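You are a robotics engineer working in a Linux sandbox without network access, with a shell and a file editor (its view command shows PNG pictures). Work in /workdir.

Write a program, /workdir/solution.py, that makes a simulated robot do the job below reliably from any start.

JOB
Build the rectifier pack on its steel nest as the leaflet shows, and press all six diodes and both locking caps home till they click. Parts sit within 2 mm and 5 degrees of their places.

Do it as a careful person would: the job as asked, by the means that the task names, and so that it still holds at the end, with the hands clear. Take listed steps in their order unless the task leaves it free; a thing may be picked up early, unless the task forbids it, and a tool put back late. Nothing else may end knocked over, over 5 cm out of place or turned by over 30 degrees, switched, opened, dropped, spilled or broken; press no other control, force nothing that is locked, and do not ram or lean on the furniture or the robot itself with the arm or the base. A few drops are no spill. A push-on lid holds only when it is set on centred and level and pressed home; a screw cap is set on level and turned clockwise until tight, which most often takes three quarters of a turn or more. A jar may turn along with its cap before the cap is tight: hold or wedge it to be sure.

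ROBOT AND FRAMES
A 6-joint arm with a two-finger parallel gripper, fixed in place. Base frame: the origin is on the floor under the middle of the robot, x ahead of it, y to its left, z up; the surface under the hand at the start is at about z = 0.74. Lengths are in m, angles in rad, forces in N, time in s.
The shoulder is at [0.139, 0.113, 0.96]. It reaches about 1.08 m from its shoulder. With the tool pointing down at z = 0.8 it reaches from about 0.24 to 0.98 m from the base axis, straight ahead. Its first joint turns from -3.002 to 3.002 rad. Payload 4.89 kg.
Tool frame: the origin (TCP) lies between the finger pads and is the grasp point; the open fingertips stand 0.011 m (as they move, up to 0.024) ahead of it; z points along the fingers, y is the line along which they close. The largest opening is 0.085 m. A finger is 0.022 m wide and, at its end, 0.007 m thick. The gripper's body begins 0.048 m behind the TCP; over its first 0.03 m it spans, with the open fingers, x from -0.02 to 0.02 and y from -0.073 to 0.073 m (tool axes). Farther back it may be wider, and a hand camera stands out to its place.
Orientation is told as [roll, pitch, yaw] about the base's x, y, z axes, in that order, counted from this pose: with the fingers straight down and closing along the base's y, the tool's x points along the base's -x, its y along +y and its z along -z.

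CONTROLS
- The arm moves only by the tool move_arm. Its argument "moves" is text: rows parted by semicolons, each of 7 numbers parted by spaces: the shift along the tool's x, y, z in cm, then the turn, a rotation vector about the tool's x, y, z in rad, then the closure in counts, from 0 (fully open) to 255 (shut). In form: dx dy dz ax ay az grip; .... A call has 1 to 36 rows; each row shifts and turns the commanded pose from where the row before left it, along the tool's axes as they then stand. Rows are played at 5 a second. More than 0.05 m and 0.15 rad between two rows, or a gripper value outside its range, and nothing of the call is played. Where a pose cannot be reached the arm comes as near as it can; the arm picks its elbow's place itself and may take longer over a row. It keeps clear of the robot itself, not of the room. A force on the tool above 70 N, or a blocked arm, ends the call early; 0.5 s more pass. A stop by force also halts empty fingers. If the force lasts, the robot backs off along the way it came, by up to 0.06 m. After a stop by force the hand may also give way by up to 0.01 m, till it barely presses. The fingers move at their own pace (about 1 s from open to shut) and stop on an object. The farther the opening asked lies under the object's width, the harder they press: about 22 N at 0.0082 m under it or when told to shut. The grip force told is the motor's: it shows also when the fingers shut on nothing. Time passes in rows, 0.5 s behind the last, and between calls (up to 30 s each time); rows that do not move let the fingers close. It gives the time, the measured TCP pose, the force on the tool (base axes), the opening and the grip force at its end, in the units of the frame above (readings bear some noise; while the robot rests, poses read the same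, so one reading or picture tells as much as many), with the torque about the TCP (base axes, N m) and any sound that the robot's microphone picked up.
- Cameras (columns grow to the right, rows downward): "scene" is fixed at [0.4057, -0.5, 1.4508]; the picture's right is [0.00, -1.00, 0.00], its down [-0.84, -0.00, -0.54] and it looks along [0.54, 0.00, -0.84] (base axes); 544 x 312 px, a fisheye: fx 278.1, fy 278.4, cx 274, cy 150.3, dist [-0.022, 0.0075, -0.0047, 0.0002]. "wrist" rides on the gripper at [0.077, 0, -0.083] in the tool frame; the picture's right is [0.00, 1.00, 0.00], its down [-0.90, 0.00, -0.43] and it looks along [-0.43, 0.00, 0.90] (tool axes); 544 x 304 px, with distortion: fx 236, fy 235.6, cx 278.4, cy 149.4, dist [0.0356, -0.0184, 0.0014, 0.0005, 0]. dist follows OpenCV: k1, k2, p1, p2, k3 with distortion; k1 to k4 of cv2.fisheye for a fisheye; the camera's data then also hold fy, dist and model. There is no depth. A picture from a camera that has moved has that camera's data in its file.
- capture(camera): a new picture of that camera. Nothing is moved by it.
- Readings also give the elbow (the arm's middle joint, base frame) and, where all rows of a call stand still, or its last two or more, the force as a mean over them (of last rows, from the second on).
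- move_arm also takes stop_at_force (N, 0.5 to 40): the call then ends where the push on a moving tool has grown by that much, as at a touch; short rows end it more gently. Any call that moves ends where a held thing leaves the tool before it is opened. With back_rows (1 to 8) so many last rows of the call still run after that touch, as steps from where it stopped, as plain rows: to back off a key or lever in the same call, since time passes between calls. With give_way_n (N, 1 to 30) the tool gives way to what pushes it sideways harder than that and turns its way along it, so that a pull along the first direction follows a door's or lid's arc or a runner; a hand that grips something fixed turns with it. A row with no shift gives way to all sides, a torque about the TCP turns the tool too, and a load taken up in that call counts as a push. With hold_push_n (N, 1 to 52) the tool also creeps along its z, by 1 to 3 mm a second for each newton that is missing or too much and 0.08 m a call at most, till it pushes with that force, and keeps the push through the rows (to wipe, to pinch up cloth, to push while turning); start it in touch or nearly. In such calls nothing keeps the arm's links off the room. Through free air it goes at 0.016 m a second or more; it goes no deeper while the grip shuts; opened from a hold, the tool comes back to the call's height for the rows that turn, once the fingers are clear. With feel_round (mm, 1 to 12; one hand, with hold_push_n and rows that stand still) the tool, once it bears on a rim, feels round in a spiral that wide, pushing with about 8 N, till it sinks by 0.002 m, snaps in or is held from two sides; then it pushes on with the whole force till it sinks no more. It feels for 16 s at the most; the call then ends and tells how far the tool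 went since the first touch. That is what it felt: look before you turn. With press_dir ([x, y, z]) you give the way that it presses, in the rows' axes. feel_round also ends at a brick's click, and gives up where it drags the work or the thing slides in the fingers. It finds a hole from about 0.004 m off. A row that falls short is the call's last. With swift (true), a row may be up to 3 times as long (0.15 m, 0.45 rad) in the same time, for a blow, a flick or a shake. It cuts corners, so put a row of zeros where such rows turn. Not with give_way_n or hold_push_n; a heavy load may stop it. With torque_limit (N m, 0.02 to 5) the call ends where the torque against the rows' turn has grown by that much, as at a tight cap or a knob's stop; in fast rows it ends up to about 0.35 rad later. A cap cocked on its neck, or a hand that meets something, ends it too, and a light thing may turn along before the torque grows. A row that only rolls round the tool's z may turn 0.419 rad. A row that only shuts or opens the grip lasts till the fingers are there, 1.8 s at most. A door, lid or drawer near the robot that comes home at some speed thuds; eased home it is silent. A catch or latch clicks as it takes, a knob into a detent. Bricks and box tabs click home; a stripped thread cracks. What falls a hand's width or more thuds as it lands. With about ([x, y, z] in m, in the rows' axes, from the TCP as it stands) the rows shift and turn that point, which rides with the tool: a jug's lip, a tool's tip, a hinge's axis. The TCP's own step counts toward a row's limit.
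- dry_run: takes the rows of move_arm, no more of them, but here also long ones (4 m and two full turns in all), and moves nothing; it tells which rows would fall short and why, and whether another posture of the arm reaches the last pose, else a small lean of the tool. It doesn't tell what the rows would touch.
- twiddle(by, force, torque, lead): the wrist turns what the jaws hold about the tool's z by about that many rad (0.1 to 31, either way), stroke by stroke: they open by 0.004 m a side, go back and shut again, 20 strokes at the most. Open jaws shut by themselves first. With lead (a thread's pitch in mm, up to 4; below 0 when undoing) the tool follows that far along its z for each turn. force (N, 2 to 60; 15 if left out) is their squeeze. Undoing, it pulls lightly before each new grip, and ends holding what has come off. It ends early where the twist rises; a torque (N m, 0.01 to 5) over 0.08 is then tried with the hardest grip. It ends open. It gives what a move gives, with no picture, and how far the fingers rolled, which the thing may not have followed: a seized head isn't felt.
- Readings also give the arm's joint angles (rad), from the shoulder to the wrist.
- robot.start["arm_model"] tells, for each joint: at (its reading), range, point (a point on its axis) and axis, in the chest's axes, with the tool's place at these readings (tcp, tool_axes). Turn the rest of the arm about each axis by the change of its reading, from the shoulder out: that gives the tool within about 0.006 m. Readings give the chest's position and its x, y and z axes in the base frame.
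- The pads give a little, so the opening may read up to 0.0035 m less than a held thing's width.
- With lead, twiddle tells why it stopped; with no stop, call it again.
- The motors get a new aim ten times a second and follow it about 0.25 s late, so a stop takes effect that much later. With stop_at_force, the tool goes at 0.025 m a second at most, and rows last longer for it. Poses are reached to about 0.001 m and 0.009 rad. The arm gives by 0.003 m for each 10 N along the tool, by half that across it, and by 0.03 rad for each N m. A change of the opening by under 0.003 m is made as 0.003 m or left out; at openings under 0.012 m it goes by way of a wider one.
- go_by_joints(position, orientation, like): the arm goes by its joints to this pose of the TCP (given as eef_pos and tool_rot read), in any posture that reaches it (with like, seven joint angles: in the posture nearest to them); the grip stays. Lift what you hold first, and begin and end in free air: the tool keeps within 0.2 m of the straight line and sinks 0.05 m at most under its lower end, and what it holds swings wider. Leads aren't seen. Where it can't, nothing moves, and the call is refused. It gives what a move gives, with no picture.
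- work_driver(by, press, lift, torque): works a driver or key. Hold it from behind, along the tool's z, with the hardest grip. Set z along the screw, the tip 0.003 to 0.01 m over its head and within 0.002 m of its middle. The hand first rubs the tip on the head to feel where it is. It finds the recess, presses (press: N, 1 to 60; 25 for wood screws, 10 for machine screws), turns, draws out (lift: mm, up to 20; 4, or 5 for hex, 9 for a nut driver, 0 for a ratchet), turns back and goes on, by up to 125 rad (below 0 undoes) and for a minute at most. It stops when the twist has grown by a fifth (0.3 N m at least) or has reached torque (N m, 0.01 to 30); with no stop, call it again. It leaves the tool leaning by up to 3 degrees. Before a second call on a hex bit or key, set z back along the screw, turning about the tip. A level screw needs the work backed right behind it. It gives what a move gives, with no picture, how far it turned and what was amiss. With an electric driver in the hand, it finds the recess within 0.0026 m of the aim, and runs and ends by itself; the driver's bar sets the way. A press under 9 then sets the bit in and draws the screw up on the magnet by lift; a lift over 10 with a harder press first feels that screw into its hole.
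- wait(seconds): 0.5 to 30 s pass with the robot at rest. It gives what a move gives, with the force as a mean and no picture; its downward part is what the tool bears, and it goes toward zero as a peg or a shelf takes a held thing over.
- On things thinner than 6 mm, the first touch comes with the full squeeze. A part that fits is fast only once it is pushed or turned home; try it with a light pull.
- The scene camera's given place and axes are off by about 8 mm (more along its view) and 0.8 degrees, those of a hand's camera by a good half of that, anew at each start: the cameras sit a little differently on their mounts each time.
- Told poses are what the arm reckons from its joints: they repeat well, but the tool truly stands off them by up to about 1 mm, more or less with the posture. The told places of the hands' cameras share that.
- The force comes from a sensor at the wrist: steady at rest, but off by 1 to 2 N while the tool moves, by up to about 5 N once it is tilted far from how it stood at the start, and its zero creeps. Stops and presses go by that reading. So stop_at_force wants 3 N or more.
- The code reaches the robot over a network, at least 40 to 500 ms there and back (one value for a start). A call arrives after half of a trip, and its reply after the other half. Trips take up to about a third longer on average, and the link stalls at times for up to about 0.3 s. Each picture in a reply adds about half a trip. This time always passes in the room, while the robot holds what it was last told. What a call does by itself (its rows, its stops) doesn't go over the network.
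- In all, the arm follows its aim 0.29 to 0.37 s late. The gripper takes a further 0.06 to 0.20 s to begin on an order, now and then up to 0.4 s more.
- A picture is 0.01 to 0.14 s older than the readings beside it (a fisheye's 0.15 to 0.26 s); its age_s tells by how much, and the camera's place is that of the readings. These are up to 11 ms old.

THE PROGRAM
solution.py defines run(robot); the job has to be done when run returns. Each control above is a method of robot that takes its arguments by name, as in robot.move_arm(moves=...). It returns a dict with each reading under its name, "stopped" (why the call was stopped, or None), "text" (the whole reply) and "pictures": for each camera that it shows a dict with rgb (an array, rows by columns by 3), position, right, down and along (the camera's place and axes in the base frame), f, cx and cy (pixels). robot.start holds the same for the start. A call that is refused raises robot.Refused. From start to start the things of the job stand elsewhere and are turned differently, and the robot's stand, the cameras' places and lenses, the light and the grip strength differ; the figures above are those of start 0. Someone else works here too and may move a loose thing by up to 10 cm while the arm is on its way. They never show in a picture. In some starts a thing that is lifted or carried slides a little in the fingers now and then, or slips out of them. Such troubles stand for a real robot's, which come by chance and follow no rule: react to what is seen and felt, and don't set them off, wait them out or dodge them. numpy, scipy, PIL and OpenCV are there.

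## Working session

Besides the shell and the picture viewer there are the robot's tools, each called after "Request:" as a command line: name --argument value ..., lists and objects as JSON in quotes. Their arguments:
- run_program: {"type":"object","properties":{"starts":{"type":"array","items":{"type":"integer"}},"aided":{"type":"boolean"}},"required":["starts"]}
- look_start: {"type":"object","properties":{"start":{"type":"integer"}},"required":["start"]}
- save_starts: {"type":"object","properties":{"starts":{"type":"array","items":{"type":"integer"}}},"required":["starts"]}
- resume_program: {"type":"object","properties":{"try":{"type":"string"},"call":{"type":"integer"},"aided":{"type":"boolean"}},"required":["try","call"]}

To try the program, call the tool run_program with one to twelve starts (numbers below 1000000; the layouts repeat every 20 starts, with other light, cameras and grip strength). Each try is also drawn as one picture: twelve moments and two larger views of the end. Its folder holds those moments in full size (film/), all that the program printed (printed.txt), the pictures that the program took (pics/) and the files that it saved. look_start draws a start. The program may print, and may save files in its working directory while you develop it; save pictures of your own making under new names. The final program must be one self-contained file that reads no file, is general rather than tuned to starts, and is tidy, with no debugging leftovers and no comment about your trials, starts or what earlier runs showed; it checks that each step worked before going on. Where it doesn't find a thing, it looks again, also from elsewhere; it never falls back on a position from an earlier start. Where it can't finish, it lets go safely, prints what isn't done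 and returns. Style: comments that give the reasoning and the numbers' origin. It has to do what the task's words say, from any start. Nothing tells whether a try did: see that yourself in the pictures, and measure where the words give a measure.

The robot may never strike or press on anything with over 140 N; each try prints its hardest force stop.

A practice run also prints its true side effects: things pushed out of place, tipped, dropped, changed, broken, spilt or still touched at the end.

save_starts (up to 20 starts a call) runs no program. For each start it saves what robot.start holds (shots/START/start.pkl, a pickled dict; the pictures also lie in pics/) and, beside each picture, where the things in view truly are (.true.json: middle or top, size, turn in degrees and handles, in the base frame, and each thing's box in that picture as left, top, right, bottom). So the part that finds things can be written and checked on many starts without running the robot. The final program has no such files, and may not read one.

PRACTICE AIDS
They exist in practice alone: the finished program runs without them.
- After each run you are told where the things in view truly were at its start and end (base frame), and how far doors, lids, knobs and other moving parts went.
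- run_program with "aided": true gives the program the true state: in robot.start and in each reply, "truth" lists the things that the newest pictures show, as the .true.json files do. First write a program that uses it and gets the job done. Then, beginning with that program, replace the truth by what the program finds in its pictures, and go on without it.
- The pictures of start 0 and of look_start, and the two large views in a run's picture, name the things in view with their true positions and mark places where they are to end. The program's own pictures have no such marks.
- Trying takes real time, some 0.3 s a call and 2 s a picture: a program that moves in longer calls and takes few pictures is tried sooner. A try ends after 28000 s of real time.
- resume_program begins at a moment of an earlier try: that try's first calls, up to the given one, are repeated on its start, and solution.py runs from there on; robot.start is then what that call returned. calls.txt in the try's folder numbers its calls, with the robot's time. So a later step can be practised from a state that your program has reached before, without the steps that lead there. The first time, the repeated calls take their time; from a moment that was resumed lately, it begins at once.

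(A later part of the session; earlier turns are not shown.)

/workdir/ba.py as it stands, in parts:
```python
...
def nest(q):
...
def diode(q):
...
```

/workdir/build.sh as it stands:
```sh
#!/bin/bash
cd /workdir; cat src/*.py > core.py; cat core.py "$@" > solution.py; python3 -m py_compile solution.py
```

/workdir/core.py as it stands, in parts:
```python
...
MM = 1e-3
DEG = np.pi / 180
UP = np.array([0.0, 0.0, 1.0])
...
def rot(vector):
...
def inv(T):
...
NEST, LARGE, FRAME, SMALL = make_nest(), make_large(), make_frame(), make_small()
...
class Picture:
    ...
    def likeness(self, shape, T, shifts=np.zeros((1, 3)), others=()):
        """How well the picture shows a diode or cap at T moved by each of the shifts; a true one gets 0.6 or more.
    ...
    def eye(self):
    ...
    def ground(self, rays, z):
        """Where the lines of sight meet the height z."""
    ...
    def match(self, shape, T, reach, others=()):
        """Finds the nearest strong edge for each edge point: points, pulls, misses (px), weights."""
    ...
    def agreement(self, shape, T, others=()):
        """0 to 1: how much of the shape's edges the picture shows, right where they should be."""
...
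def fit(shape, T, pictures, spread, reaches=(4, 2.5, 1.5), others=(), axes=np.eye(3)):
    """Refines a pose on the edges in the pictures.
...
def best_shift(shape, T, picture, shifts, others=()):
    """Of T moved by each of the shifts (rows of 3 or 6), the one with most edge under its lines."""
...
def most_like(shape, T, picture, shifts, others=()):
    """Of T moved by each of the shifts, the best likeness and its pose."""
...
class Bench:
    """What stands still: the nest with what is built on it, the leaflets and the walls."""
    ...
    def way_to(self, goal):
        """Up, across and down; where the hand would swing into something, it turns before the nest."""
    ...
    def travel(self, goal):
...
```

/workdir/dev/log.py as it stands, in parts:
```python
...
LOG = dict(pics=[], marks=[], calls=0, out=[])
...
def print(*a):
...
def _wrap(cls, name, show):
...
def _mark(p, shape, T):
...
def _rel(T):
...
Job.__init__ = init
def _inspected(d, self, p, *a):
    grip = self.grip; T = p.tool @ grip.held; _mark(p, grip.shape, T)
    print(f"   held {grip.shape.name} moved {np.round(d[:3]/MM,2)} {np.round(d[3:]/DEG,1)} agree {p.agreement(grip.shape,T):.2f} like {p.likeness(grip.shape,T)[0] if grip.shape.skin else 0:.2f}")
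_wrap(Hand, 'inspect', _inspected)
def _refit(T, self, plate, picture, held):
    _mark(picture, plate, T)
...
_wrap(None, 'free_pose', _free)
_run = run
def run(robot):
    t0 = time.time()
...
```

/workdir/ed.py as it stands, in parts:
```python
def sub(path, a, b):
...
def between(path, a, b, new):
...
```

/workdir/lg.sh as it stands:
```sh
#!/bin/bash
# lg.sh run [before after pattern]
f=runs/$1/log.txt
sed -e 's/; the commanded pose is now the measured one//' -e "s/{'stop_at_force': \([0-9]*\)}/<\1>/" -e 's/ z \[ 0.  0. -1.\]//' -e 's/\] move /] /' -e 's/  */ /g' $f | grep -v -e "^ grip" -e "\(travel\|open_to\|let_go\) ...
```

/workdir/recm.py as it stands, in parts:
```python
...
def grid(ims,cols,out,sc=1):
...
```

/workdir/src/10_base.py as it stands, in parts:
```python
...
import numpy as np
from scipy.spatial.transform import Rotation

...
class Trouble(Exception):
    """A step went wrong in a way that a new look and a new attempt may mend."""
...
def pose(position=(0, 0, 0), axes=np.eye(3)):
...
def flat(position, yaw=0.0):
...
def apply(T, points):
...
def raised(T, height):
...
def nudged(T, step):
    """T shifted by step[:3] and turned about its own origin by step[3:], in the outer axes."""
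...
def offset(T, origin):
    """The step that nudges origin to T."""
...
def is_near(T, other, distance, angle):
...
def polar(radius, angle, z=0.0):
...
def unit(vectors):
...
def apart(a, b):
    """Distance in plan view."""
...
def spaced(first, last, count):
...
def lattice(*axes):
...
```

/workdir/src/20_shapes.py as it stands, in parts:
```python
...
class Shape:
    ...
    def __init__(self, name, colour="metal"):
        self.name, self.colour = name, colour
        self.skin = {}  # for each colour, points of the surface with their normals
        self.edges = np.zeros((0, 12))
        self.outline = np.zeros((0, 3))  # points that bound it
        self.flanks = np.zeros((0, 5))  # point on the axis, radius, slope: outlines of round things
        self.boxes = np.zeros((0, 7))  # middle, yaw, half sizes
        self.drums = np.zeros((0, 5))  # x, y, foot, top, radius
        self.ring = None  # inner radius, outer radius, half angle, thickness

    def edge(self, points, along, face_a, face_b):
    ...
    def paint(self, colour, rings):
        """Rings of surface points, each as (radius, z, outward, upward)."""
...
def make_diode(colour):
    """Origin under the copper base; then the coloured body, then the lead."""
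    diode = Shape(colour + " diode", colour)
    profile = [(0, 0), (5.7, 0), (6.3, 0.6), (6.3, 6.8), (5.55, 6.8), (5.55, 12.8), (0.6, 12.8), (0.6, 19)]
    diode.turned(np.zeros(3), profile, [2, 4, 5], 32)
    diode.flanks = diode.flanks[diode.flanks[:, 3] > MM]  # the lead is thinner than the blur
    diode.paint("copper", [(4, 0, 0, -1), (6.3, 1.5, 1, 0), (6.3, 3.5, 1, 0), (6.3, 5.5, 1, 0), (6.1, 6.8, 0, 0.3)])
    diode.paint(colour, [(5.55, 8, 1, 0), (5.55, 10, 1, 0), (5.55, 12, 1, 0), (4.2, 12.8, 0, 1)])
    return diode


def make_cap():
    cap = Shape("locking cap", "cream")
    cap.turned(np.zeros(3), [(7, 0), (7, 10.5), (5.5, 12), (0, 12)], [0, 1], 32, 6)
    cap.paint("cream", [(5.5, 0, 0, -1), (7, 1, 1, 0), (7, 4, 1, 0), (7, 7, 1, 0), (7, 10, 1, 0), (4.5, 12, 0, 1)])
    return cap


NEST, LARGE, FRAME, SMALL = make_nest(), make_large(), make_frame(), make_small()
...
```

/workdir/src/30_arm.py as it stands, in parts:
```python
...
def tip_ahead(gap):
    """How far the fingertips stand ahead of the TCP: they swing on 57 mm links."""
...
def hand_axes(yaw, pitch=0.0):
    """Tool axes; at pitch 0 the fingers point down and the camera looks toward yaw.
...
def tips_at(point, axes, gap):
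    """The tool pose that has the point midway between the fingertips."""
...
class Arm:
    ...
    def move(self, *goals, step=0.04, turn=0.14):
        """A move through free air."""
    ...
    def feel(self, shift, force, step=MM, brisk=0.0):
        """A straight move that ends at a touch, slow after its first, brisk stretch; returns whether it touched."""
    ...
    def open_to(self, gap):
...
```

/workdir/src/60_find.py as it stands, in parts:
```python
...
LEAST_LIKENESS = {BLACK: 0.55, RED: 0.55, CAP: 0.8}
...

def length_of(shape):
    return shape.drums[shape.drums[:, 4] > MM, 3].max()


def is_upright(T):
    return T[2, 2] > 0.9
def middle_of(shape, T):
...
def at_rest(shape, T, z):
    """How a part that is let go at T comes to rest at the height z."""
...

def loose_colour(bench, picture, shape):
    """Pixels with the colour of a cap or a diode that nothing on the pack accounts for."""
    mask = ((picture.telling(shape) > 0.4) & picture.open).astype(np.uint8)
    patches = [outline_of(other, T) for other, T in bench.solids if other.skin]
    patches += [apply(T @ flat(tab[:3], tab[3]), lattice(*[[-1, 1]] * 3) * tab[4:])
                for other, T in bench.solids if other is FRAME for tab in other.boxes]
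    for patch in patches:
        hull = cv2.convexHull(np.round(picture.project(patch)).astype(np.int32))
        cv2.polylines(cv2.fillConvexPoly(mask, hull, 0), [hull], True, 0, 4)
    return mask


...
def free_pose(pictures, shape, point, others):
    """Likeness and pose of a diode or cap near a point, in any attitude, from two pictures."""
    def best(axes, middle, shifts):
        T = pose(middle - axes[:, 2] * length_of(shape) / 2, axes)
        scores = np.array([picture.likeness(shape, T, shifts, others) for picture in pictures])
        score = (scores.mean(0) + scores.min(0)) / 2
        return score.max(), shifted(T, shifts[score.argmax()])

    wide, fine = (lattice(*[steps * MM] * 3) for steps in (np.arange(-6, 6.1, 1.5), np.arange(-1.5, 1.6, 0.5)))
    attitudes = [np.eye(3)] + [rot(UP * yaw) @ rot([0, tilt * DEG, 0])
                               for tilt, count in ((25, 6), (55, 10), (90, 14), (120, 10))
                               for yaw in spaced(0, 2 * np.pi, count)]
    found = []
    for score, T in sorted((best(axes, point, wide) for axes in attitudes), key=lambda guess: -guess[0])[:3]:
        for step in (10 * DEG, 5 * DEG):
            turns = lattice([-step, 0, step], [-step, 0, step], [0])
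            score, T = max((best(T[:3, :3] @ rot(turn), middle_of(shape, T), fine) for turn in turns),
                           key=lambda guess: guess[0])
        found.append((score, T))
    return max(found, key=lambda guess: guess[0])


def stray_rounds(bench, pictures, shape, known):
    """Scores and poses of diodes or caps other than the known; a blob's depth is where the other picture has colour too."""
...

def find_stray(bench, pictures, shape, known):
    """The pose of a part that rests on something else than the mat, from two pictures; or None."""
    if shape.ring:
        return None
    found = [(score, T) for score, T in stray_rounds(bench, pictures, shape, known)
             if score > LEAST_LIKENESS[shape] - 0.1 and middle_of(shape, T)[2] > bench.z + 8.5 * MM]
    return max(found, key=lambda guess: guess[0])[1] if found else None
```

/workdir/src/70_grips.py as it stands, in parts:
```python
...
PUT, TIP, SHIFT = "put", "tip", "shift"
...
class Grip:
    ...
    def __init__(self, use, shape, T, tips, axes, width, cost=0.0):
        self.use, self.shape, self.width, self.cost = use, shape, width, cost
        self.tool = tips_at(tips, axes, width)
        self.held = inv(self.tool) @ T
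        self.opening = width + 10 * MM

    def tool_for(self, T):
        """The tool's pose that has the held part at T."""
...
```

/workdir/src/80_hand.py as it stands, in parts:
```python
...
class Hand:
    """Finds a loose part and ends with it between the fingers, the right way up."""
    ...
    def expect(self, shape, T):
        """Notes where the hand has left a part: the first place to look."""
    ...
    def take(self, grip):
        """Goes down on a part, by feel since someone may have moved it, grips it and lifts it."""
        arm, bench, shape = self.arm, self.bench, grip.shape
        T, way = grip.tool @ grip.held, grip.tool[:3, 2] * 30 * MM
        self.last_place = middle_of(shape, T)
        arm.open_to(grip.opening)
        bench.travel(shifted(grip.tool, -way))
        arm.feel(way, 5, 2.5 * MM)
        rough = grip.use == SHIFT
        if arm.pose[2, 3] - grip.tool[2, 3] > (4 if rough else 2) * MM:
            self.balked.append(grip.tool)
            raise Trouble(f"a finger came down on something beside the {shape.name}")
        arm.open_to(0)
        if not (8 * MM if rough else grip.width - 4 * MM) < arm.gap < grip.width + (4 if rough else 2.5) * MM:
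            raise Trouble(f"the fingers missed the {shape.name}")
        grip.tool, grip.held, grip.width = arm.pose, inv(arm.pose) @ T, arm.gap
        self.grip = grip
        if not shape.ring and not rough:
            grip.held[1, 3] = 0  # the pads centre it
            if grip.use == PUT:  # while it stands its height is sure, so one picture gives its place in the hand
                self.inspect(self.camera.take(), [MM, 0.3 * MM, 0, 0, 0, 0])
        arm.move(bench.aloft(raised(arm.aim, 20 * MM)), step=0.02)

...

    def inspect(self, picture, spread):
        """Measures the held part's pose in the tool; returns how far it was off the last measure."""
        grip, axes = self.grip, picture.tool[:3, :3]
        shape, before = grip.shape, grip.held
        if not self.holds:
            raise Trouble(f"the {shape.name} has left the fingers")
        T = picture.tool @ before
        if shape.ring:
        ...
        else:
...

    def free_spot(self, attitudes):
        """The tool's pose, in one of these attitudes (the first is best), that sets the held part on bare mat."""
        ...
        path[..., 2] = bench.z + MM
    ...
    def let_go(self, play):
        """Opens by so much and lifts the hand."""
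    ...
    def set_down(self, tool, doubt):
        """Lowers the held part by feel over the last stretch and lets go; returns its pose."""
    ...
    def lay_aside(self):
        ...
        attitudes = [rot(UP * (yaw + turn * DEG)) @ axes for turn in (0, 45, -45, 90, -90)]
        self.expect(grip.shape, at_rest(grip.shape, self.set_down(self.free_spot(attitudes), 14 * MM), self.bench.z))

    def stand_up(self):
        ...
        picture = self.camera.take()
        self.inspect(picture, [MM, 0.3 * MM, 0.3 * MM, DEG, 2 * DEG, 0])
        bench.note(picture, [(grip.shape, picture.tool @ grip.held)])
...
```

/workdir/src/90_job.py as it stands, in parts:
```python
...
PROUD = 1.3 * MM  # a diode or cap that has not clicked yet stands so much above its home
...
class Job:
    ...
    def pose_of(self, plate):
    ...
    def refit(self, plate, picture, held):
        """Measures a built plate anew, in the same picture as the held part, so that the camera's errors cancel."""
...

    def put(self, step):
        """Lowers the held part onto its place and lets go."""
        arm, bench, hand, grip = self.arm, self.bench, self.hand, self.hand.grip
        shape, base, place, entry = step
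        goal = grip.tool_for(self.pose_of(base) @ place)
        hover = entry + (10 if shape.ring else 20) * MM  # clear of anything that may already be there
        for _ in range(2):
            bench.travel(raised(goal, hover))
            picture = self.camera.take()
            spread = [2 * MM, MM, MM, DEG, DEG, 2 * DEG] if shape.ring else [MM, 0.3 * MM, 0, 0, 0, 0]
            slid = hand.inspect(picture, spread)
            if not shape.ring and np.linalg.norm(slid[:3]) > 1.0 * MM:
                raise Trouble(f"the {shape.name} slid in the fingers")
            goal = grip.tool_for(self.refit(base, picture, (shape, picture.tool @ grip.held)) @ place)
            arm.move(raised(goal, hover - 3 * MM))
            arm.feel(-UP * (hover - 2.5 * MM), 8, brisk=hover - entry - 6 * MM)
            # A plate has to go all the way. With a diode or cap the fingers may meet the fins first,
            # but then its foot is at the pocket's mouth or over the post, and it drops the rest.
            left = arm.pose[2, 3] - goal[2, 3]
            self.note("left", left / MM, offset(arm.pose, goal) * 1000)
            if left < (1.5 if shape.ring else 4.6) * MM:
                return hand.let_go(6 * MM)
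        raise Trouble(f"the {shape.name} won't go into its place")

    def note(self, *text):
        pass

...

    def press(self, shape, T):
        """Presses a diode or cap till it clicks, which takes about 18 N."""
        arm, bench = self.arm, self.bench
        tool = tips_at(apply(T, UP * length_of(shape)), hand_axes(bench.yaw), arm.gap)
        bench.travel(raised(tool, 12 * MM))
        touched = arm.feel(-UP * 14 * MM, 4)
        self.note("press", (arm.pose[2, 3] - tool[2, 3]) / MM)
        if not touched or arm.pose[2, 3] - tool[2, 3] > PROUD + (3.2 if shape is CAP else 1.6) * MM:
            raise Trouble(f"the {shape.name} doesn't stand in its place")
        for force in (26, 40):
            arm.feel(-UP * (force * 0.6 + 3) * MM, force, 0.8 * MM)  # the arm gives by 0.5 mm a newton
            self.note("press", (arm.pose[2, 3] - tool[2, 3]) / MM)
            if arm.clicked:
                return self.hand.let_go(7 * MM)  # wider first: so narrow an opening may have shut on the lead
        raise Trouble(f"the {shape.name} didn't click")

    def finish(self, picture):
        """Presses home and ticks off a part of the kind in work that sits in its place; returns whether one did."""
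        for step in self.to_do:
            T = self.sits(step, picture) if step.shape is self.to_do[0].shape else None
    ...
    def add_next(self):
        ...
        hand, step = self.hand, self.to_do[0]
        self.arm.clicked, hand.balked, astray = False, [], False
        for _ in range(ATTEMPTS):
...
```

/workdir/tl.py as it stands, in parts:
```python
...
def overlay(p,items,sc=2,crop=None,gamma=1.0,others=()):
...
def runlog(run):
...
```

```bash
cd /workdir; grep -h "held \(large\|lead\|small\)" runs/01[2-4]_*/log.txt | sed 's/  */ /g' | sort | cut -c1-110; grep -h -B1 -A0 "sits 0.[0-9]* \[" runs/014*/log.txt | grep sits | sed 's/  */ /g'; ./lg.sh 014_start2 14 8 "held lead" | head -60
```

```text
 held large heat sink moved [ 0.07 0.52 -0.81] [ 0.5 0.2 -0.1] agree 0.67 like 0.00
 held large heat sink moved [ 0.15 -0.77 -0.31] [-0.1 0.3 -0.2] agree 0.76 like 0.00
 held large heat sink moved [ 0.17 -0.41 -0.69] [-0.1 0.4 -0.2] agree 0.72 like 0.00
 held large heat sink moved [ 0.2 0.39 -0.42] [-0.1 0.2 0. ] agree 0.78 like 0.00
 held large heat sink moved [ 0.27 0.29 -0.39] [0.5 0.1 0.5] agree 0.66 like 0.00
 held large heat sink moved [ 0.31 0.09 -0.53] [ 0. 0.2 -0.1] agree 0.79 like 0.00
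 held large heat sink moved [ 0.31 0.27 -0.5 ] [0.1 0.1 0.3] agree 0.71 like 0.00
 held large heat sink moved [ 0.39 -0.17 -0.19] [ 0.1 0.2 -0.2] agree 0.78 like 0.00
 held large heat sink moved [ 0.39 0.4 -0.55] [-0.1 0.3 0.3] agree 0.70 like 0.00
 held large heat sink moved [ 0.43 0.56 -0.27] [0. 0.1 0.5] agree 0.79 like 0.00
 held large heat sink moved [ 0.51 -0.17 -0.48] [-0.1 0.3 -0.3] agree 0.76 like 0.00
 held large heat sink moved [-0.25 1.01 -0.5 ] [-0. 0.2 -0.1] agree 0.80 like 0.00
 held lead frame moved [ 0.03 0.16 -0.54] [0.1 0.1 0.7] agree 0.74 like 0.00
 held lead frame moved [ 0.08 -0.57 -0.19] [ 0.1 -0.2 0. ] agree 0.84 like 0.00
 held lead frame moved [ 0.1 0.27 -0.12] [-0.3 -0.2 -0.7] agree 0.82 like 0.00
 held lead frame moved [ 0.27 -0.19 -0.51] [ 0.2 -0. -0.5] agree 0.82 like 0.00
 held lead frame moved [ 0.31 0.41 -0.06] [ 0.2 0.2 -0.5] agree 0.77 like 0.00
 held lead frame moved [ 0.37 0.9 -0.38] [ 0.1 -0.3 0.2] agree 0.82 like 0.00
 held lead frame moved [ 0.6 0.07 -0.4 ] [-0. 0.3 0.2] agree 0.77 like 0.00
 held lead frame moved [ 1.17 -0.39 -0.41] [0.5 0.1 1.9] agree 0.78 like 0.00
 held lead frame moved [ 1.49 -0.27 -0.21] [-1. -2.7 -1. ] agree 0.32 like 0.00
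 held lead frame moved [-0.78 0.44 -0.73] [-0. -0. 1.4] agree 0.85 like 0.00
 held lead frame moved [-2.96 0.45 0.28] [ 0.1 -2.1 -1.5] agree 0.30 like 0.00
 held small heat sink moved [ 0.12 0.23 -0.69] [-0.2 0.1 -0.3] agree 0.78 like 0.00
 held small heat sink moved [ 0.32 -0.29 -1.08] [-0.3 0.3 0.4] agree 0.67 like 0.00
 held small heat sink moved [ 0.41 -0.34 -0.36] [0.3 0. 0.2] agree 0.82 like 0.00
 held small heat sink moved [ 0.42 -0. -0.5 ] [ 0.5 -0. 0.7] agree 0.79 like 0.00
 held small heat sink moved [ 0.51 -0.28 -0.35] [-0.1 0.2 0.4] agree 0.81 like 0.00
 held small heat sink moved [ 0.56 -0.65 -0.14] [-0.3 0.3 -1. ] agree 0.82 like 0.00
 held small heat sink moved [ 1. -0.6 -0.32] [-0.5 0.3 -1.3] agree 0.70 like 0.00
 held small heat sink moved [-0.4 -0.33 -0.14] [-0. 0.2 0.5] agree 0.81 like 0.00
 held small heat sink moved [-0.41 0.18 -0.43] [-0.4 0.1 0.6] agree 0.79 like 0.00
 sits 0.63 [-0.52 -0.3 0. 0. 0. -4.04]
 sits 0.76 [-0.08 -0.18 0. 0. 0. 5.81]
 sits 0.71 [0.25 0.4 0. 0. 0. 0.2 ]
 sits 0.69 [ 0.21 -0.01 0. 0. 0. -4.49]
 sits 0.77 [0.11 0.02 0. 0. 0. 0.9 ]
 sits 0.69 [-0.24 0.27 0. 0. 0. 4.27]
 sits 0.7 [-0. -0.08 0. 0. 0. 7.91]
 sits 0.75 [-0.13 0.29 0. 0. 0. 2.41]
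 sits 0.72 [ 0.05 -0.18 0. 0. 0. 2.27]
 sits 0.65 [ 0.62 -0.23 0. 0. 0. -4.52]
 sits 0.62 [0.39 0.09 0. 0. 0. 1.15]
 sits 0.68 [-0.5 0.1 0. 0. 0. 3.36]
 sits 0.59 [-0.18 0.16 0. 0. 0. -6.13]
 sits 0.69 [-0.08 0.34 0. 0. 0. 2.79]
 sits 0.7 [-0.07 0.08 0. 0. 0. -0.71]
 sits 0.64 [ 0.48 -0.4 0. 0. 0. 4.46]
[129] put/feel <8> tips [31.1 41.4 30.3] gap 11.5 F [-0.1 -0.4 1.2] stopped in row 13: TOUCH 
 left 2.89 [ 0.66 -0.87 2.89 4.33 -4.27 -0.38]
[134] pic 27 look_at_pack
 sits 0.8
[136] finish/press/feel <4> tips [30. 42.4 32.7] gap 2.8 F [0.2 0. 0.9] stopped in row 15: TOUCH 
 press 1.3
[137] finish/press/feel <26> tips [30.7 42.5 31.5] gap 2.5 F [0.2 0.5 4. ] stopped in row 18: TOUCH ['heard: snap']
 press 0.1
[142] pic 28 approach
 found lead frame 0.87 [-83.7 49.3 0. ] yaw -135.2 z [0. 0. 1.]
 take lead frame put [-91.1 16.3 25.5] yaw 167.3 open 29.3 cost 0.57
[144] take/feel <5> tips [-91. 16.4 1.5] gap 28.8 F [-0.5 -0.7 0.7] 
[146] take tips [-91.6 16.5 61.8] gap 18.5 F [0.2 0. 0. ] 
[148] pic 29 put
 held lead frame moved [ 1.49 -0.27 -0.21] [-1. -2.7 -1. ] agree 0.32 like 0.00
 refit large heat sink [ 0.2 0.7 16. ] yaw -0.6 z [0. 0. 1.] agree 0.30
[149] put tips [28.7 17.5 53.1] gap 18.5 F [ 1.9 -4.9 1.9] 
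[150] put/feel <8> tips [28.7 19. 26.9] gap 18.5 F [ 1.5 -5.5 9.3] 
 left 3.42 [ 0.39 -0.04 3.42 -8.55 -6.71 5.85]
[152] pic 30 put
 held lead frame moved [-2.96 0.45 0.28] [ 0.1 -2.1 -1.5] agree 0.30 like 0.00
 refit large heat sink [-0.5 -0.1 16. ] yaw -0.2 z [0. 0. 1.] agree 0.10
[153] put tips [29.7 15.3 53.4] gap 16.8 F [-0.8 -0.2 -0.7] 
[154] put/feel <8> tips [29.8 15.1 44.6] gap 16.8 F [-0.4 -0.9 0.4] stopped in row 13: TOUCH 
 left 20.69 [ 0.34 -0.21 20.69 -7.42 7.89 -1.11]
Trying again: the lead frame won't go into its place
[156] free/lay_aside/set_down/feel <3> tips [-110.3 -64.6 15.9] gap 16.8 F [-0.1 -0.8 1.3] stopped in row 5: TOUCH 
[161] pic 31 retrieve
[163] pic 32 retrieve
```

```bash
cd /workdir; cat ed.py; cp -r src old/src_014; python3 - <<'EOF'
from ed import *
# explicit lengths
sub('src/20_shapes.py','''        self.ring = None  # inner radius, outer radius, half angle, thickness
''','''        self.ring = None  # of a plate: inner radius, outer radius, half angle, thickness
        self.length = None  # of a diode's or cap's body
''')
sub('src/20_shapes.py','''    diode.flanks = diode.flanks[diode''','''    diode.length = 12.8 * MM
    diode.flanks = diode.flanks[diode''')
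sub('src/20_shapes.py','''    cap.paint("cream"''','''    cap.length = 12 * MM
    cap.paint("cream"''')
sub('src/60_find.py','''def length_of(shape):
    return shape.drums[shape.drums[:, 4] > MM, 3].max()


''','')
import re
for f in ('60_find','70_grips','80_hand','90_job'):
    p=f'src/{f}.py'; s=open(p).read(); open(p,'w').write(s.replace('length_of(shape)','shape.length'))
between('src/80_hand.py','    def inspect(','    def free_spot(','''    def inspect(self, picture):
        """Measures the held part's pose in the tool; raises Trouble if it is no longer as it was taken."""
        grip, axes = self.grip, picture.tool[:3, :3]
        shape, before = grip.shape, grip.held
        if not self.holds:
            raise Trouble(f"the {shape.name} has left the fingers")
        if shape.ring:
            score, T = held_plate(picture, shape, before)
            slid = score < 0.5 or -T[:3, 2] @ axes[:, 2] < np.cos(4 * DEG)
        else:
            score, T = most_like(shape, picture.tool @ before, picture, np.outer(np.arange(-6, 6.1, 0.25) * MM, axes[:, 0]))
            spread = [MM, 0.3 * MM] + ([0.3 * MM, DEG, 2 * DEG, 0] if grip.use == TIP else [0] * 4)
            T = fit(shape, T, [picture], spread, (3, 2, 1.5), axes=axes)
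            slid = grip.measured and not is_near(T, picture.tool @ before, MM, np.pi)
        grip.held, grip.measured = inv(picture.tool) @ T, True
        if slid:
            raise Trouble(f"the {shape.name} slid in the fingers")

''')
sub('src/80_hand.py','self.inspect(self.camera.take(), [MM, 0.3 * MM, 0, 0, 0, 0])','self.inspect(self.camera.take())')
sub('src/80_hand.py','self.inspect(picture, [MM, 0.3 * MM, 0.3 * MM, DEG, 2 * DEG, 0])','self.inspect(picture)')
sub('src/80_hand.py','''        self.expect(grip.shape, at_rest(grip.shape, self.set_down(self.free_spot(attitudes), 14 * MM), self.bench.z))
''','''        T = self.set_down(self.free_spot(attitudes), (30 if grip.shape.ring else 14) * MM)
        self.expect(grip.shape, at_rest(grip.shape, T, self.bench.z))
''')
sub('src/70_grips.py','''        self.opening = width + 10 * MM
''','''        self.opening = width + 10 * MM
        self.measured = False  # whether a picture has shown the part in the fingers
''')
sub('src/60_find.py','''def loose_colour(''','''def held_plate(picture, shape, held):
    """Agreement and pose of a plate in the fingers; it may have swung about the line along which they close."""
    axes, pivot = picture.tool[:3, :3], pose(UP * (tip_ahead(picture.gap) - 3 * MM))
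    slides = lattice(np.arange(-6, 6.1) * MM, [-MM, 0, MM], [-2 * MM, 0, 2 * MM], [0], [0], np.arange(-6, 6.1) * DEG)
    best = (-1.0, None)
    for swing in sorted(np.arange(-45, 46, 2.5) * DEG, key=abs):
        T = picture.tool @ pivot @ pose(axes=rot([0, swing, 0])) @ inv(pivot) @ held
        T = best_shift(shape, T, picture, slides @ np.kron(np.eye(2), axes).T)
        T = fit(shape, T, [picture], [2 * MM, MM, MM, DEG, 2 * DEG, 2 * DEG], (3, 2, 1.5), axes=axes)
        best = max(best, (picture.agreement(shape, T), T), key=lambda guess: guess[0])
        if best[0] > 0.62:  # true fits reach 0.66 or more, false ones about 0.3
            break
    return best


def loose_colour(''')
between('src/90_job.py','    def put(','    def note(','''    def put(self, step):
        """Lowers the held part onto its place and lets go."""
        arm, bench, hand, grip = self.arm, self.bench, self.hand, self.hand.grip
        shape, base, place, entry = step
        goal = grip.tool_for(self.pose_of(base) @ place)
        hover = entry + 20 * MM  # clear of anything that may already be there
        for _ in range(2):
            bench.travel(raised(goal, hover))
            picture = self.camera.take()
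            hand.inspect(picture)
            goal = grip.tool_for(self.refit(base, picture, (shape, picture.tool @ grip.held)) @ place)
            arm.move(raised(goal, hover - 3 * MM))
            # A plate goes all the way. A diode or cap is let go short of its catch, with its foot in the
            # pocket or over the post, and drops the rest; the fingers may meet the fins even earlier.
            short, allowed = (-0.5 * MM, 1.5 * MM) if shape.ring else (2.3 * MM, 4.6 * MM)
            arm.feel(-UP * (hover - 3 * MM - short), 8, brisk=hover - entry - 6 * MM)
            left = arm.pose[2, 3] - goal[2, 3]
            self.note("left", left / MM, offset(arm.pose, goal) * 1000)
            if left < allowed:
                return hand.let_go(6 * MM)
            if left < entry - 6 * MM:  # it binds on the posts: lifting it would take the plate below along
                arm.feel(-UP * (left + 4 * MM), 18)
                return hand.let_go(6 * MM)
        raise Trouble(f"the {shape.name} won't go into its place")

''')
between('src/90_job.py','    def press(','    def finish(','''    def press(self, shape, T):
        """Presses a diode or cap home in one stroke; it clicks at 11 to 18 N and sinks by PROUD."""
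        arm, bench = self.arm, self.bench
        tool = tips_at(apply(T, UP * shape.length), hand_axes(bench.yaw), arm.gap)
        bench.travel(raised(tool, 12 * MM))
        if arm.feel(-UP * (10.5 * MM - PROUD), 4) and arm.pose[2, 3] - tool[2, 3] > PROUD + 1.6 * MM:
            raise Trouble(f"the {shape.name} stands too high")
        arm.clicked = False
        for force in (26, 40):
            arm.feel(-UP * (force * 0.6 + 5) * MM, force, 0.8 * MM)  # the arm gives by 0.5 mm a newton
            height = arm.pose[2, 3] - tool[2, 3]
            self.note("press", height / MM)
            if arm.clicked and height < 0.7 * MM:
                break
        self.hand.let_go(7 * MM)  # wider first: so narrow an opening may have shut on the lead
        if not (height < 2 * MM if arm.clicked else abs(height) < 0.6 * MM):  # no click if it was home before
            raise Trouble(f"the {shape.name} didn't click")

''')
sub('src/90_job.py','self.arm.clicked, hand.balked, astray = False, [], False','hand.balked, astray = [], False')
sub('dev/log.py','''def _inspected(d, self, p, *a):
    grip = self.grip; T = p.tool @ grip.held; _mark(p, grip.shape, T)
    print(f"   held {grip.shape.name} moved {np.round(d[:3]/MM,2)} {np.round(d[3:]/DEG,1)} agree {p.agreement(grip.shape,T):.2f} like {p.likeness(grip.shape,T)[0] if grip.shape.skin else 0:.2f}")
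_wrap(Hand, 'inspect', _inspected)
''','''_inspect = Hand.inspect
def inspect(self, p):
    grip = self.grip; before = grip.held
    try: _inspect(self, p)
    finally:
        T = p.tool @ grip.held; _mark(p, grip.shape, T); d = offset(grip.held, before)
        LOG.setdefault('held', []).append((p.index, grip.shape.name, before, grip.held))
        print(f"   held {grip.shape.name} moved {np.round(d[:3]/MM,2)} {np.round(d[3:]/DEG,1)} agree {p.agreement(grip.shape,T):.2f} like {p.likeness(grip.shape,T)[0] if grip.shape.skin else 0:.2f}")
Hand.inspect = inspect
''')
EOF
./build.sh dev/log.py; cat > t8.py <<'EOF'
from tl import *
L,b,P=runlog('014_start2')
ims=[]
prev=[T for k,n,T in L['marks'] if k==28 and n=='lead frame'][0]
for i in (29,30):
    p=P(i); T=[T for k,n,T in L['marks'] if k==i and n=='lead frame'][0]
    held=inv(p.tool)@T
    t=time.time(); s,T2=held_plate(p,FRAME,held); print(s,offset(inv(p.tool)@T2,held)*[1000,1000,1000,57,57,57],time.time()-t)
    ims.append(overlay(p,[(FRAME,T2)],2,None,0.8))
recm.grid(ims,1,'v/a.png')
EOF
python3 t8.py
```

```text
def sub(path, a, b):
    path='/workdir/'+path
    s=open(path).read(); assert s.count(a)==1, (path,s.count(a),a); open(path,'w').write(s.replace(a,b))
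def between(path, a, b, new):
    path='/workdir/'+path
    s=open(path).read(); i=s.index(a); j=s.index(b,i) if b else len(s); open(path,'w').write(s[:i]+new+s[j:])
0.45675766910800597 [-1.97  0.12  3.35  1.53 -3.54 -3.99] 0.7484652996063232
0.4475075280835785 [-3.15 -0.98  1.91  3.19 -9.66  6.86] 0.6381118297576904
```

View /workdir/v/a.png

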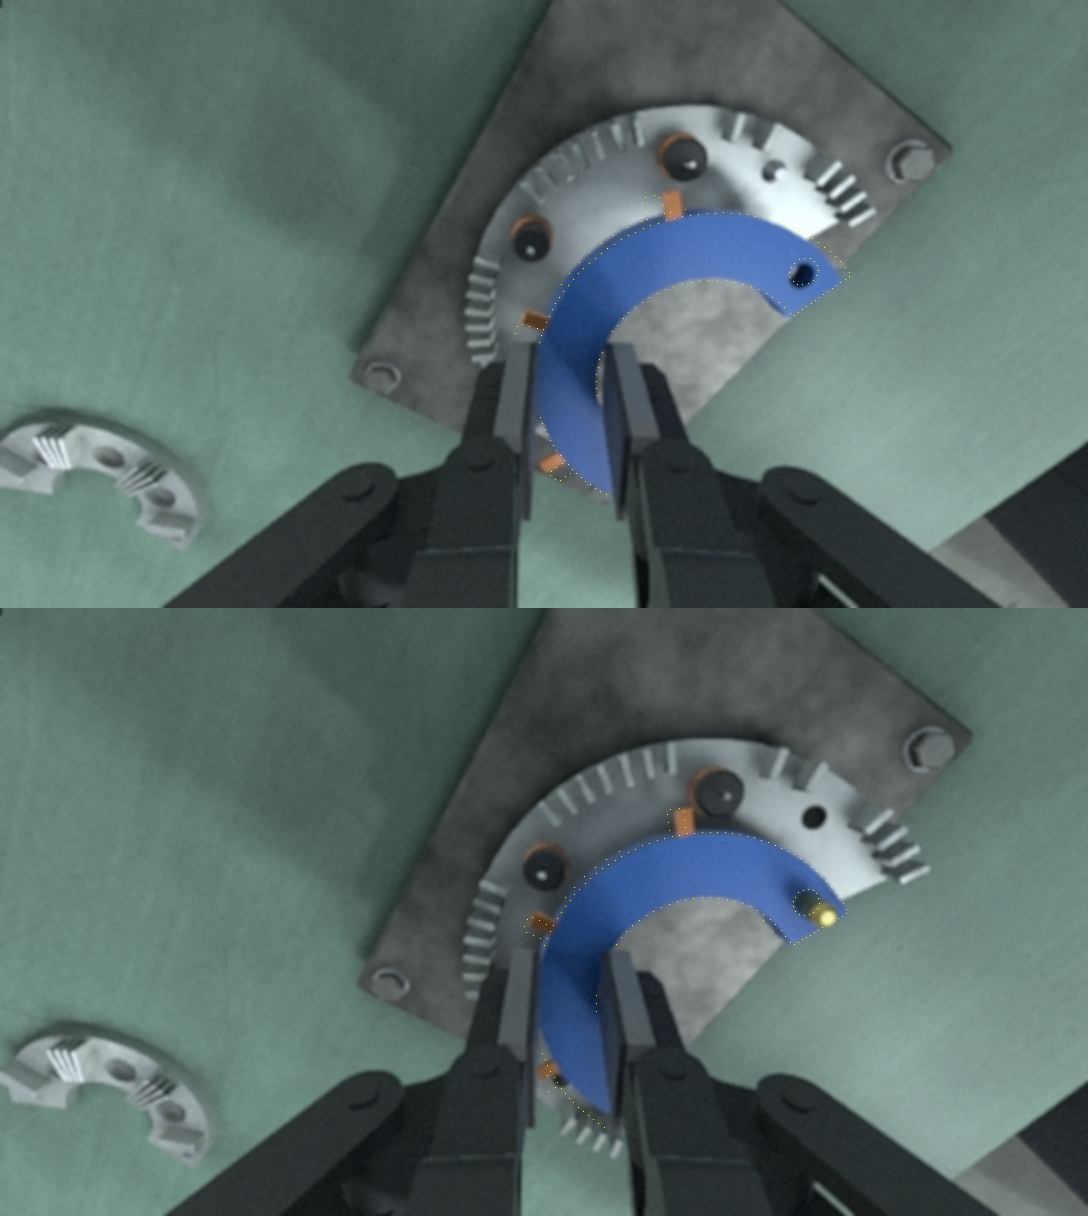

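```bash
cd /workdir; cat > t8.py <<'EOF'
from tl import *
L,b,P=runlog('014_start2')
ims=[]
rng=np.random.default_rng(0)
p=P(29); T=[T for k,n,T in L['marks'] if k==29 and n=='lead frame'][0]
# as taken
T28=[T for k,n,T in L['marks'] if k==28 and n=='lead frame'][0]
tool=b.nest@tips_at(np.array([-91,16.4,1.3])*MM,hand_axes(167.3*DEG+np.pi),0.0185)
held0=inv(tool)@T28
print(offset(inv(p.tool)@T,held0)*[1000,1000,1000,57,57,57])
res=[]
for k in range(300):
    s=rng.normal(size=6)*[3*MM,3*MM,4*MM,6*DEG,8*DEG,8*DEG]
    T1=fit(FRAME,nudged(T,s),[p],[5*MM]*3+[8*DEG]*3,(10,6,3,2,1.5))
    res.append((p.agreement(FRAME,T1),T1))
res.sort(key=lambda r:-r[0])
for s,T1 in res[:6]:
    h=inv(p.tool)@T1
    D=h@inv(held0); tip=np.array([0,0,tip_ahead(0.0185)-0.003])
    print(round(s,2),offset(h,held0)*[1000,1000,1000,57,57,57],'at tip',(apply(D,tip)-tip)*1000)
recm.grid([overlay(p,[(FRAME,res[0][1])],2,None,0.8)],1,'v/a.png')
EOF
python3 t8.py
```

```text
[ 1.29 -0.2  -0.42 -1.1  -2.81 -0.85]
0.73 [-1.65 -0.74  6.33  5.89 -6.48  1.39] at tip [-0.16 -0.1   2.95]
0.73 [-1.66 -0.73  6.33  5.84 -6.49  1.37] at tip [-0.17 -0.1   2.98]
0.73 [-1.67 -0.72  6.31  5.8  -6.55  1.36] at tip [-0.18 -0.1   2.98]
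0.73 [-1.66 -0.73  6.36  5.87 -6.45  1.36] at tip [-0.18 -0.1   2.99]
0.73 [-1.65 -0.7   6.3   5.79 -6.53  1.39] at tip [-0.15 -0.08  2.98]
0.73 [-1.66 -0.74  6.33  5.85 -6.49  1.36] at tip [-0.18 -0.11  2.97]
```

View /workdir/v/a.png

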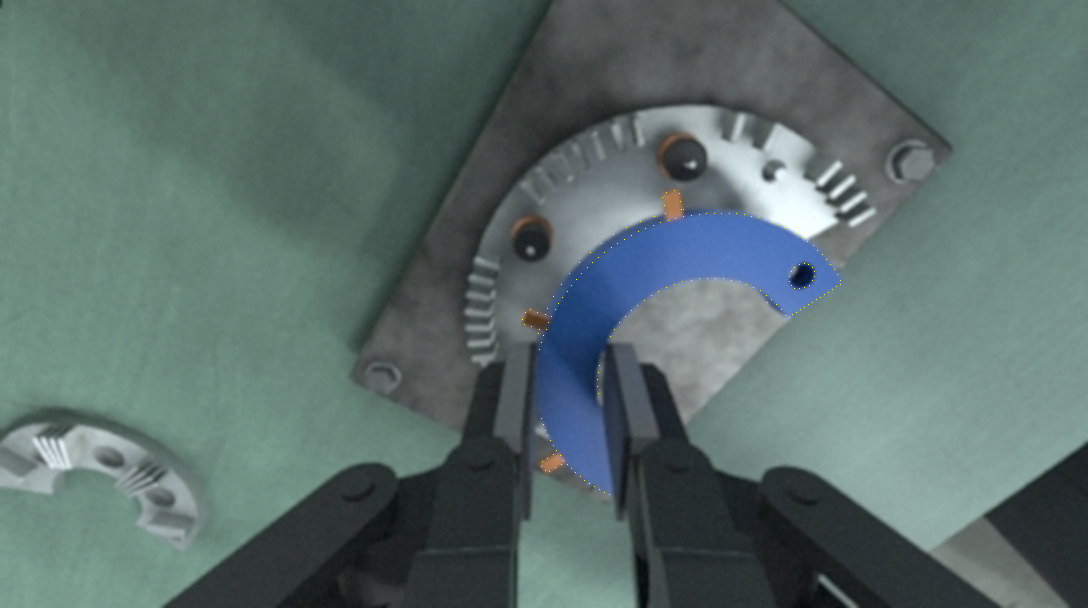

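```bash
cd /workdir; python3 - <<'EOF'
from ed import *
between('src/60_find.py','def held_plate(','def loose_colour(','''def loose_plate(shape, guesses, pictures, others=()):
    """Agreement and pose of a plate that is within some 8 mm and 10 degrees of one of the guesses."""
    fits = [fit(shape, T, pictures, [5 * MM] * 3 + [8 * DEG] * 3, (10, 6, 3, 2, 1.5), others) for T in guesses]
    scores = [np.mean([picture.agreement(shape, T, others) for picture in pictures]) for T in fits]
    return max(scores), fits[np.argmax(scores)]


def held_plate(picture, shape, held):
    """Agreement and pose of a plate in the fingers. True fits reach 0.66 or more, false ones 0.45 at most."""
    axes = picture.tool[:3, :3]
    slides = lattice(np.arange(-4, 4.1) * MM, np.arange(-2, 2.1) * MM, [0], [0], [0], np.arange(-4, 4.1) * DEG)
    T = best_shift(shape, picture.tool @ held, picture, slides @ np.kron(np.eye(2), axes).T)
    T = fit(shape, T, [picture], [2 * MM, MM, MM, DEG, DEG, 2 * DEG], (3, 2, 1.5), axes=axes)
    if picture.agreement(shape, T) > 0.62:
        return picture.agreement(shape, T), T
    pivot = pose(UP * (tip_ahead(picture.gap) - 3 * MM))  # it sinks, and swings about the pads' grip
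    swings = lattice([0], [0], [0, 4 * MM], np.array([-8, 0, 8]) * DEG, np.arange(-42, 43, 7) * DEG, [0])
    return loose_plate(shape, [picture.tool @ nudged(pivot, swing) @ inv(pivot) @ held for swing in swings], [picture])


''')
EOF
cat > dev/drop.py <<'EOF'


# ---- development: deliberate drops
import os
PLAN = dict(DROPS)
_travel = Bench.travel
_rng = None
def travel(self, goal):
    global _rng
    job = LOG['job']; hand, arm = job.hand, job.arm
    if _rng is None: _rng = np.random.default_rng(int(abs(arm.robot.start['eef_pos'][0]) * 1e6) + SEED)
    names = [f.name for f in traceback.extract_stack()]
    if hand.grip is not None and 'put' in names and hand.holds and PLAN.get(hand.grip.shape.name, 0) > 0:
        name = hand.grip.shape.name; PLAN[name] -= 1
        way = self.way_to(goal)[:-1]; poses = [arm.aim]
        for g in way: poses += arm.between(poses[-1], g, 0.005, 0.05)
        d = np.array([apart(p[:3, 3], goal[:3, 3]) for p in poses])
        want = _rng.uniform(*RANGE) * MM
        k = int(np.argmin(abs(d - want)))
        arm.move(poses[k])
        print(f"   DROP {name} at {d[k]/MM:.0f}")
        gap = arm.gap
        arm.open_to(gap + 5 * MM); arm.open_to(0)
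    return _travel(self, goal)
Bench.travel = travel
EOF
cat > dev/cfg.py <<'EOF'

DROPS = {"large heat sink": 1, "lead frame": 1, "small heat sink": 1, "locking cap": 2}
SEED, RANGE = 0, (0, 110)
EOF
./build.sh dev/log.py; cat > t8.py <<'EOF'
from tl import *
L,b,P=runlog('014_start2')
p=P(29)
T28=[T for k,n,T in L['marks'] if k==28 and n=='lead frame'][0]
tool=b.nest@tips_at(np.array([-91,16.4,1.3])*MM,hand_axes(167.3*DEG+np.pi),0.0185)
held=inv(tool)@T28
for i in (29,30):
    p=P(i);t=time.time(); s,T2=held_plate(p,FRAME,held); print(s,offset(inv(p.tool)@T2,held)*[1000,1000,1000,57,57,57],time.time()-t)
EOF
python3 t8.py
```

```text
0.730080679461332 [-1.67 -0.72  6.35  5.84 -6.52  1.36] 1.6308436393737793
0.7088940174267871 [ -5.4    0.15   5.75   2.53 -10.66   5.73] 1.3680458068847656
```

```bash
cd /workdir; python3 - <<'EOF'
from ed import *
between('src/60_find.py','def find_stray(',None,'''def attitudes(tilts):
    """Upright, and for each (tilt in degrees, count) so many attitudes that lean all round."""
    return [np.eye(3)] + [rot(UP * yaw) @ rot([0, tilt * DEG, 0])
                          for tilt, count in tilts for yaw in spaced(0, 2 * np.pi, count)]


def ring_guesses(bench, pictures, shape):
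    """Where a plate's two arcs may lie, best first: each edge pixel votes for the centres that it would fit."""
    cell, low, size = 3 * MM, np.r_[pictures[0].ground(np.array([UP]), bench.z)[0, :2] - 0.18, bench.z - 0.015], (120, 120, 32)
    edges = []
    for picture in pictures:
        rows, columns = np.nonzero(cv2.Canny(picture.soft.clip(0, 255).astype(np.uint8), 15, 40) * picture.open)
        xx, xy, yy = (cv2.blur(image, (3, 3))[rows, columns] for image in picture.slopes)
        along = polar(1, np.arctan2(2 * xy, xx - yy) / 2 + np.pi / 2)[:, :2]
        rays = picture.rays(np.c_[columns, rows])
        across = np.cross(rays, picture.rays(np.c_[columns, rows] + along)) @ picture.eye[:3, :3].T
        edges.append((np.array([picture.ground(rays, bench.z + z) for z in np.arange(3, 70, 3) * MM]), across))
    guesses = []
    for axes in attitudes(((10, 6), (20, 12), (30, 18), (42, 18))):
        votes = np.zeros(np.prod(size), np.float32)
        for (points, across), radius, side in itertools.product(edges, shape.ring[:2], (-1, 1)):
            centres = points + side * radius * unit(across - np.outer(across @ axes[:, 2], axes[:, 2]))
            cells = np.ravel_multi_index(((centres - low) / cell).astype(int).reshape(-1, 3).T, size, "clip")
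            votes += np.bincount(cells, minlength=len(votes))
        votes = votes.reshape(size)[1:-1, 1:-1, 1:-1]
        votes = gaussian_filter(votes, 0.7) - gaussian_filter(votes, 2.5)
        for _ in range(2):
            peak = np.unravel_index(votes.argmax(), votes.shape)
            centre = low + (np.array(peak) + 1.5) * cell
            guesses.append((votes[peak], pose(centre - axes[:, 2] * shape.ring[3], axes)))
            votes[tuple(slice(max(i - 4, 0), i + 5) for i in peak)] = 0
    return [T for _, T in sorted(guesses, key=lambda guess: -guess[0])]


def stray_plate(bench, pictures, shape):
    def rough_agreement(T):
        return sum(picture.match(shape, T, 6, bench.solids)[3].mean() for picture in pictures)

    guesses = []
    for T in ring_guesses(bench, pictures, shape)[:20]:
        guesses += sorted((T @ flat((0, 0, 0), yaw) for yaw in np.arange(0, 360, 10) * DEG), key=rough_agreement)[-3:]
    return loose_plate(shape, guesses, pictures, bench.solids)


def find_stray(bench, pictures, shape, known):
    """The pose of a part that rests on something else than the mat, from two pictures; or None."""
    if shape.ring:
        score, T = stray_plate(bench, pictures, shape)
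        return T if score > 0.45 and not is_near(T, at_rest(shape, T, bench.z), 2 * MM, 2.5 * DEG) else None
    found = [(score, T) for score, T in stray_rounds(bench, pictures, shape, known)
             if score > LEAST_LIKENESS[shape] - 0.1 and middle_of(shape, T)[2] > bench.z + 8.5 * MM]
    return max(found, key=lambda guess: guess[0])[1] if found else None
''')
sub('src/60_find.py','''    attitudes = [np.eye(3)] + [rot(UP * yaw) @ rot([0, tilt * DEG, 0])
                               for tilt, count in ((25, 6), (55, 10), (90, 14), (120, 10))
                               for yaw in spaced(0, 2 * np.pi, count)]
    found = []
    for score, T in sorted((best(axes, point, wide) for axes in attitudes), key=lambda guess: -guess[0])[:3]:
''','''    guesses = [best(axes, point, wide) for axes in attitudes(((25, 6), (55, 10), (90, 14), (120, 10)))]
    found = []
    for score, T in sorted(guesses, key=lambda guess: -guess[0])[:3]:
''')
sub('src/10_base.py','from scipy.spatial','from scipy.ndimage import gaussian_filter\nfrom scipy.spatial')
sub('dev/log.py','''_run = run
''','''def _strayp(r, bench, pictures, shape):
    print(f"   strayplate {shape.name} {r[0]:.2f} {_rel(r[1])}")
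    LOG.setdefault('strays', []).append(([p.index for p in pictures], shape.name, len(bench.built)))
    for p in pictures: _mark(p, shape, r[1])
_wrap(None, 'stray_plate', _strayp)
_run = run
''')
EOF
./build.sh dev/log.py; cat > t8.py <<'EOF'
from tl import *
L,b,P=runlog('014_start2')
ps=[P(31),P(32)]; b.built=b.built[:1]
ims=[]; items=[]
for sh in (LARGE,FRAME,SMALL):
    t=time.time(); g=ring_guesses(b,ps,sh); t1=time.time()-t
    s,T=stray_plate(b,ps,sh); print(sh.name,s,(inv(b.nest)@T)[:3,2:].T*[[1],[1000]],t1,time.time()-t, [round(apart(T[:3,3],G[:3,3])*1000) for G in g[:10]]); items.append((sh,T))
recm.grid([overlay(p,items,2,None,0.8) for p in ps],1,'v/a.png')
EOF
python3 t8.py
```

```text
large heat sink 0.4096465384651392 [[   0.02    0.07    1.  ]
 [-142.94  -78.36    4.27]] 2.360964775085449 19.110892057418823 [0, 1, 2, 2, 1, 2, 1, 3, 3, 2]
lead frame 0.6862914081127293 [[  -0.02    0.01    1.  ]
 [-142.64  -77.71    5.6 ]] 2.4172987937927246 13.519833087921143 [1, 3, 1, 1, 1, 2, 4, 3, 3, 4]
small heat sink 0.3537356102645393 [[  -0.01    0.01    1.  ]
 [-142.57  -77.71    7.75]] 2.051584005355835 14.107844352722168 [14, 21, 14, 1, 2, 13, 15, 1, 12, 13]
```

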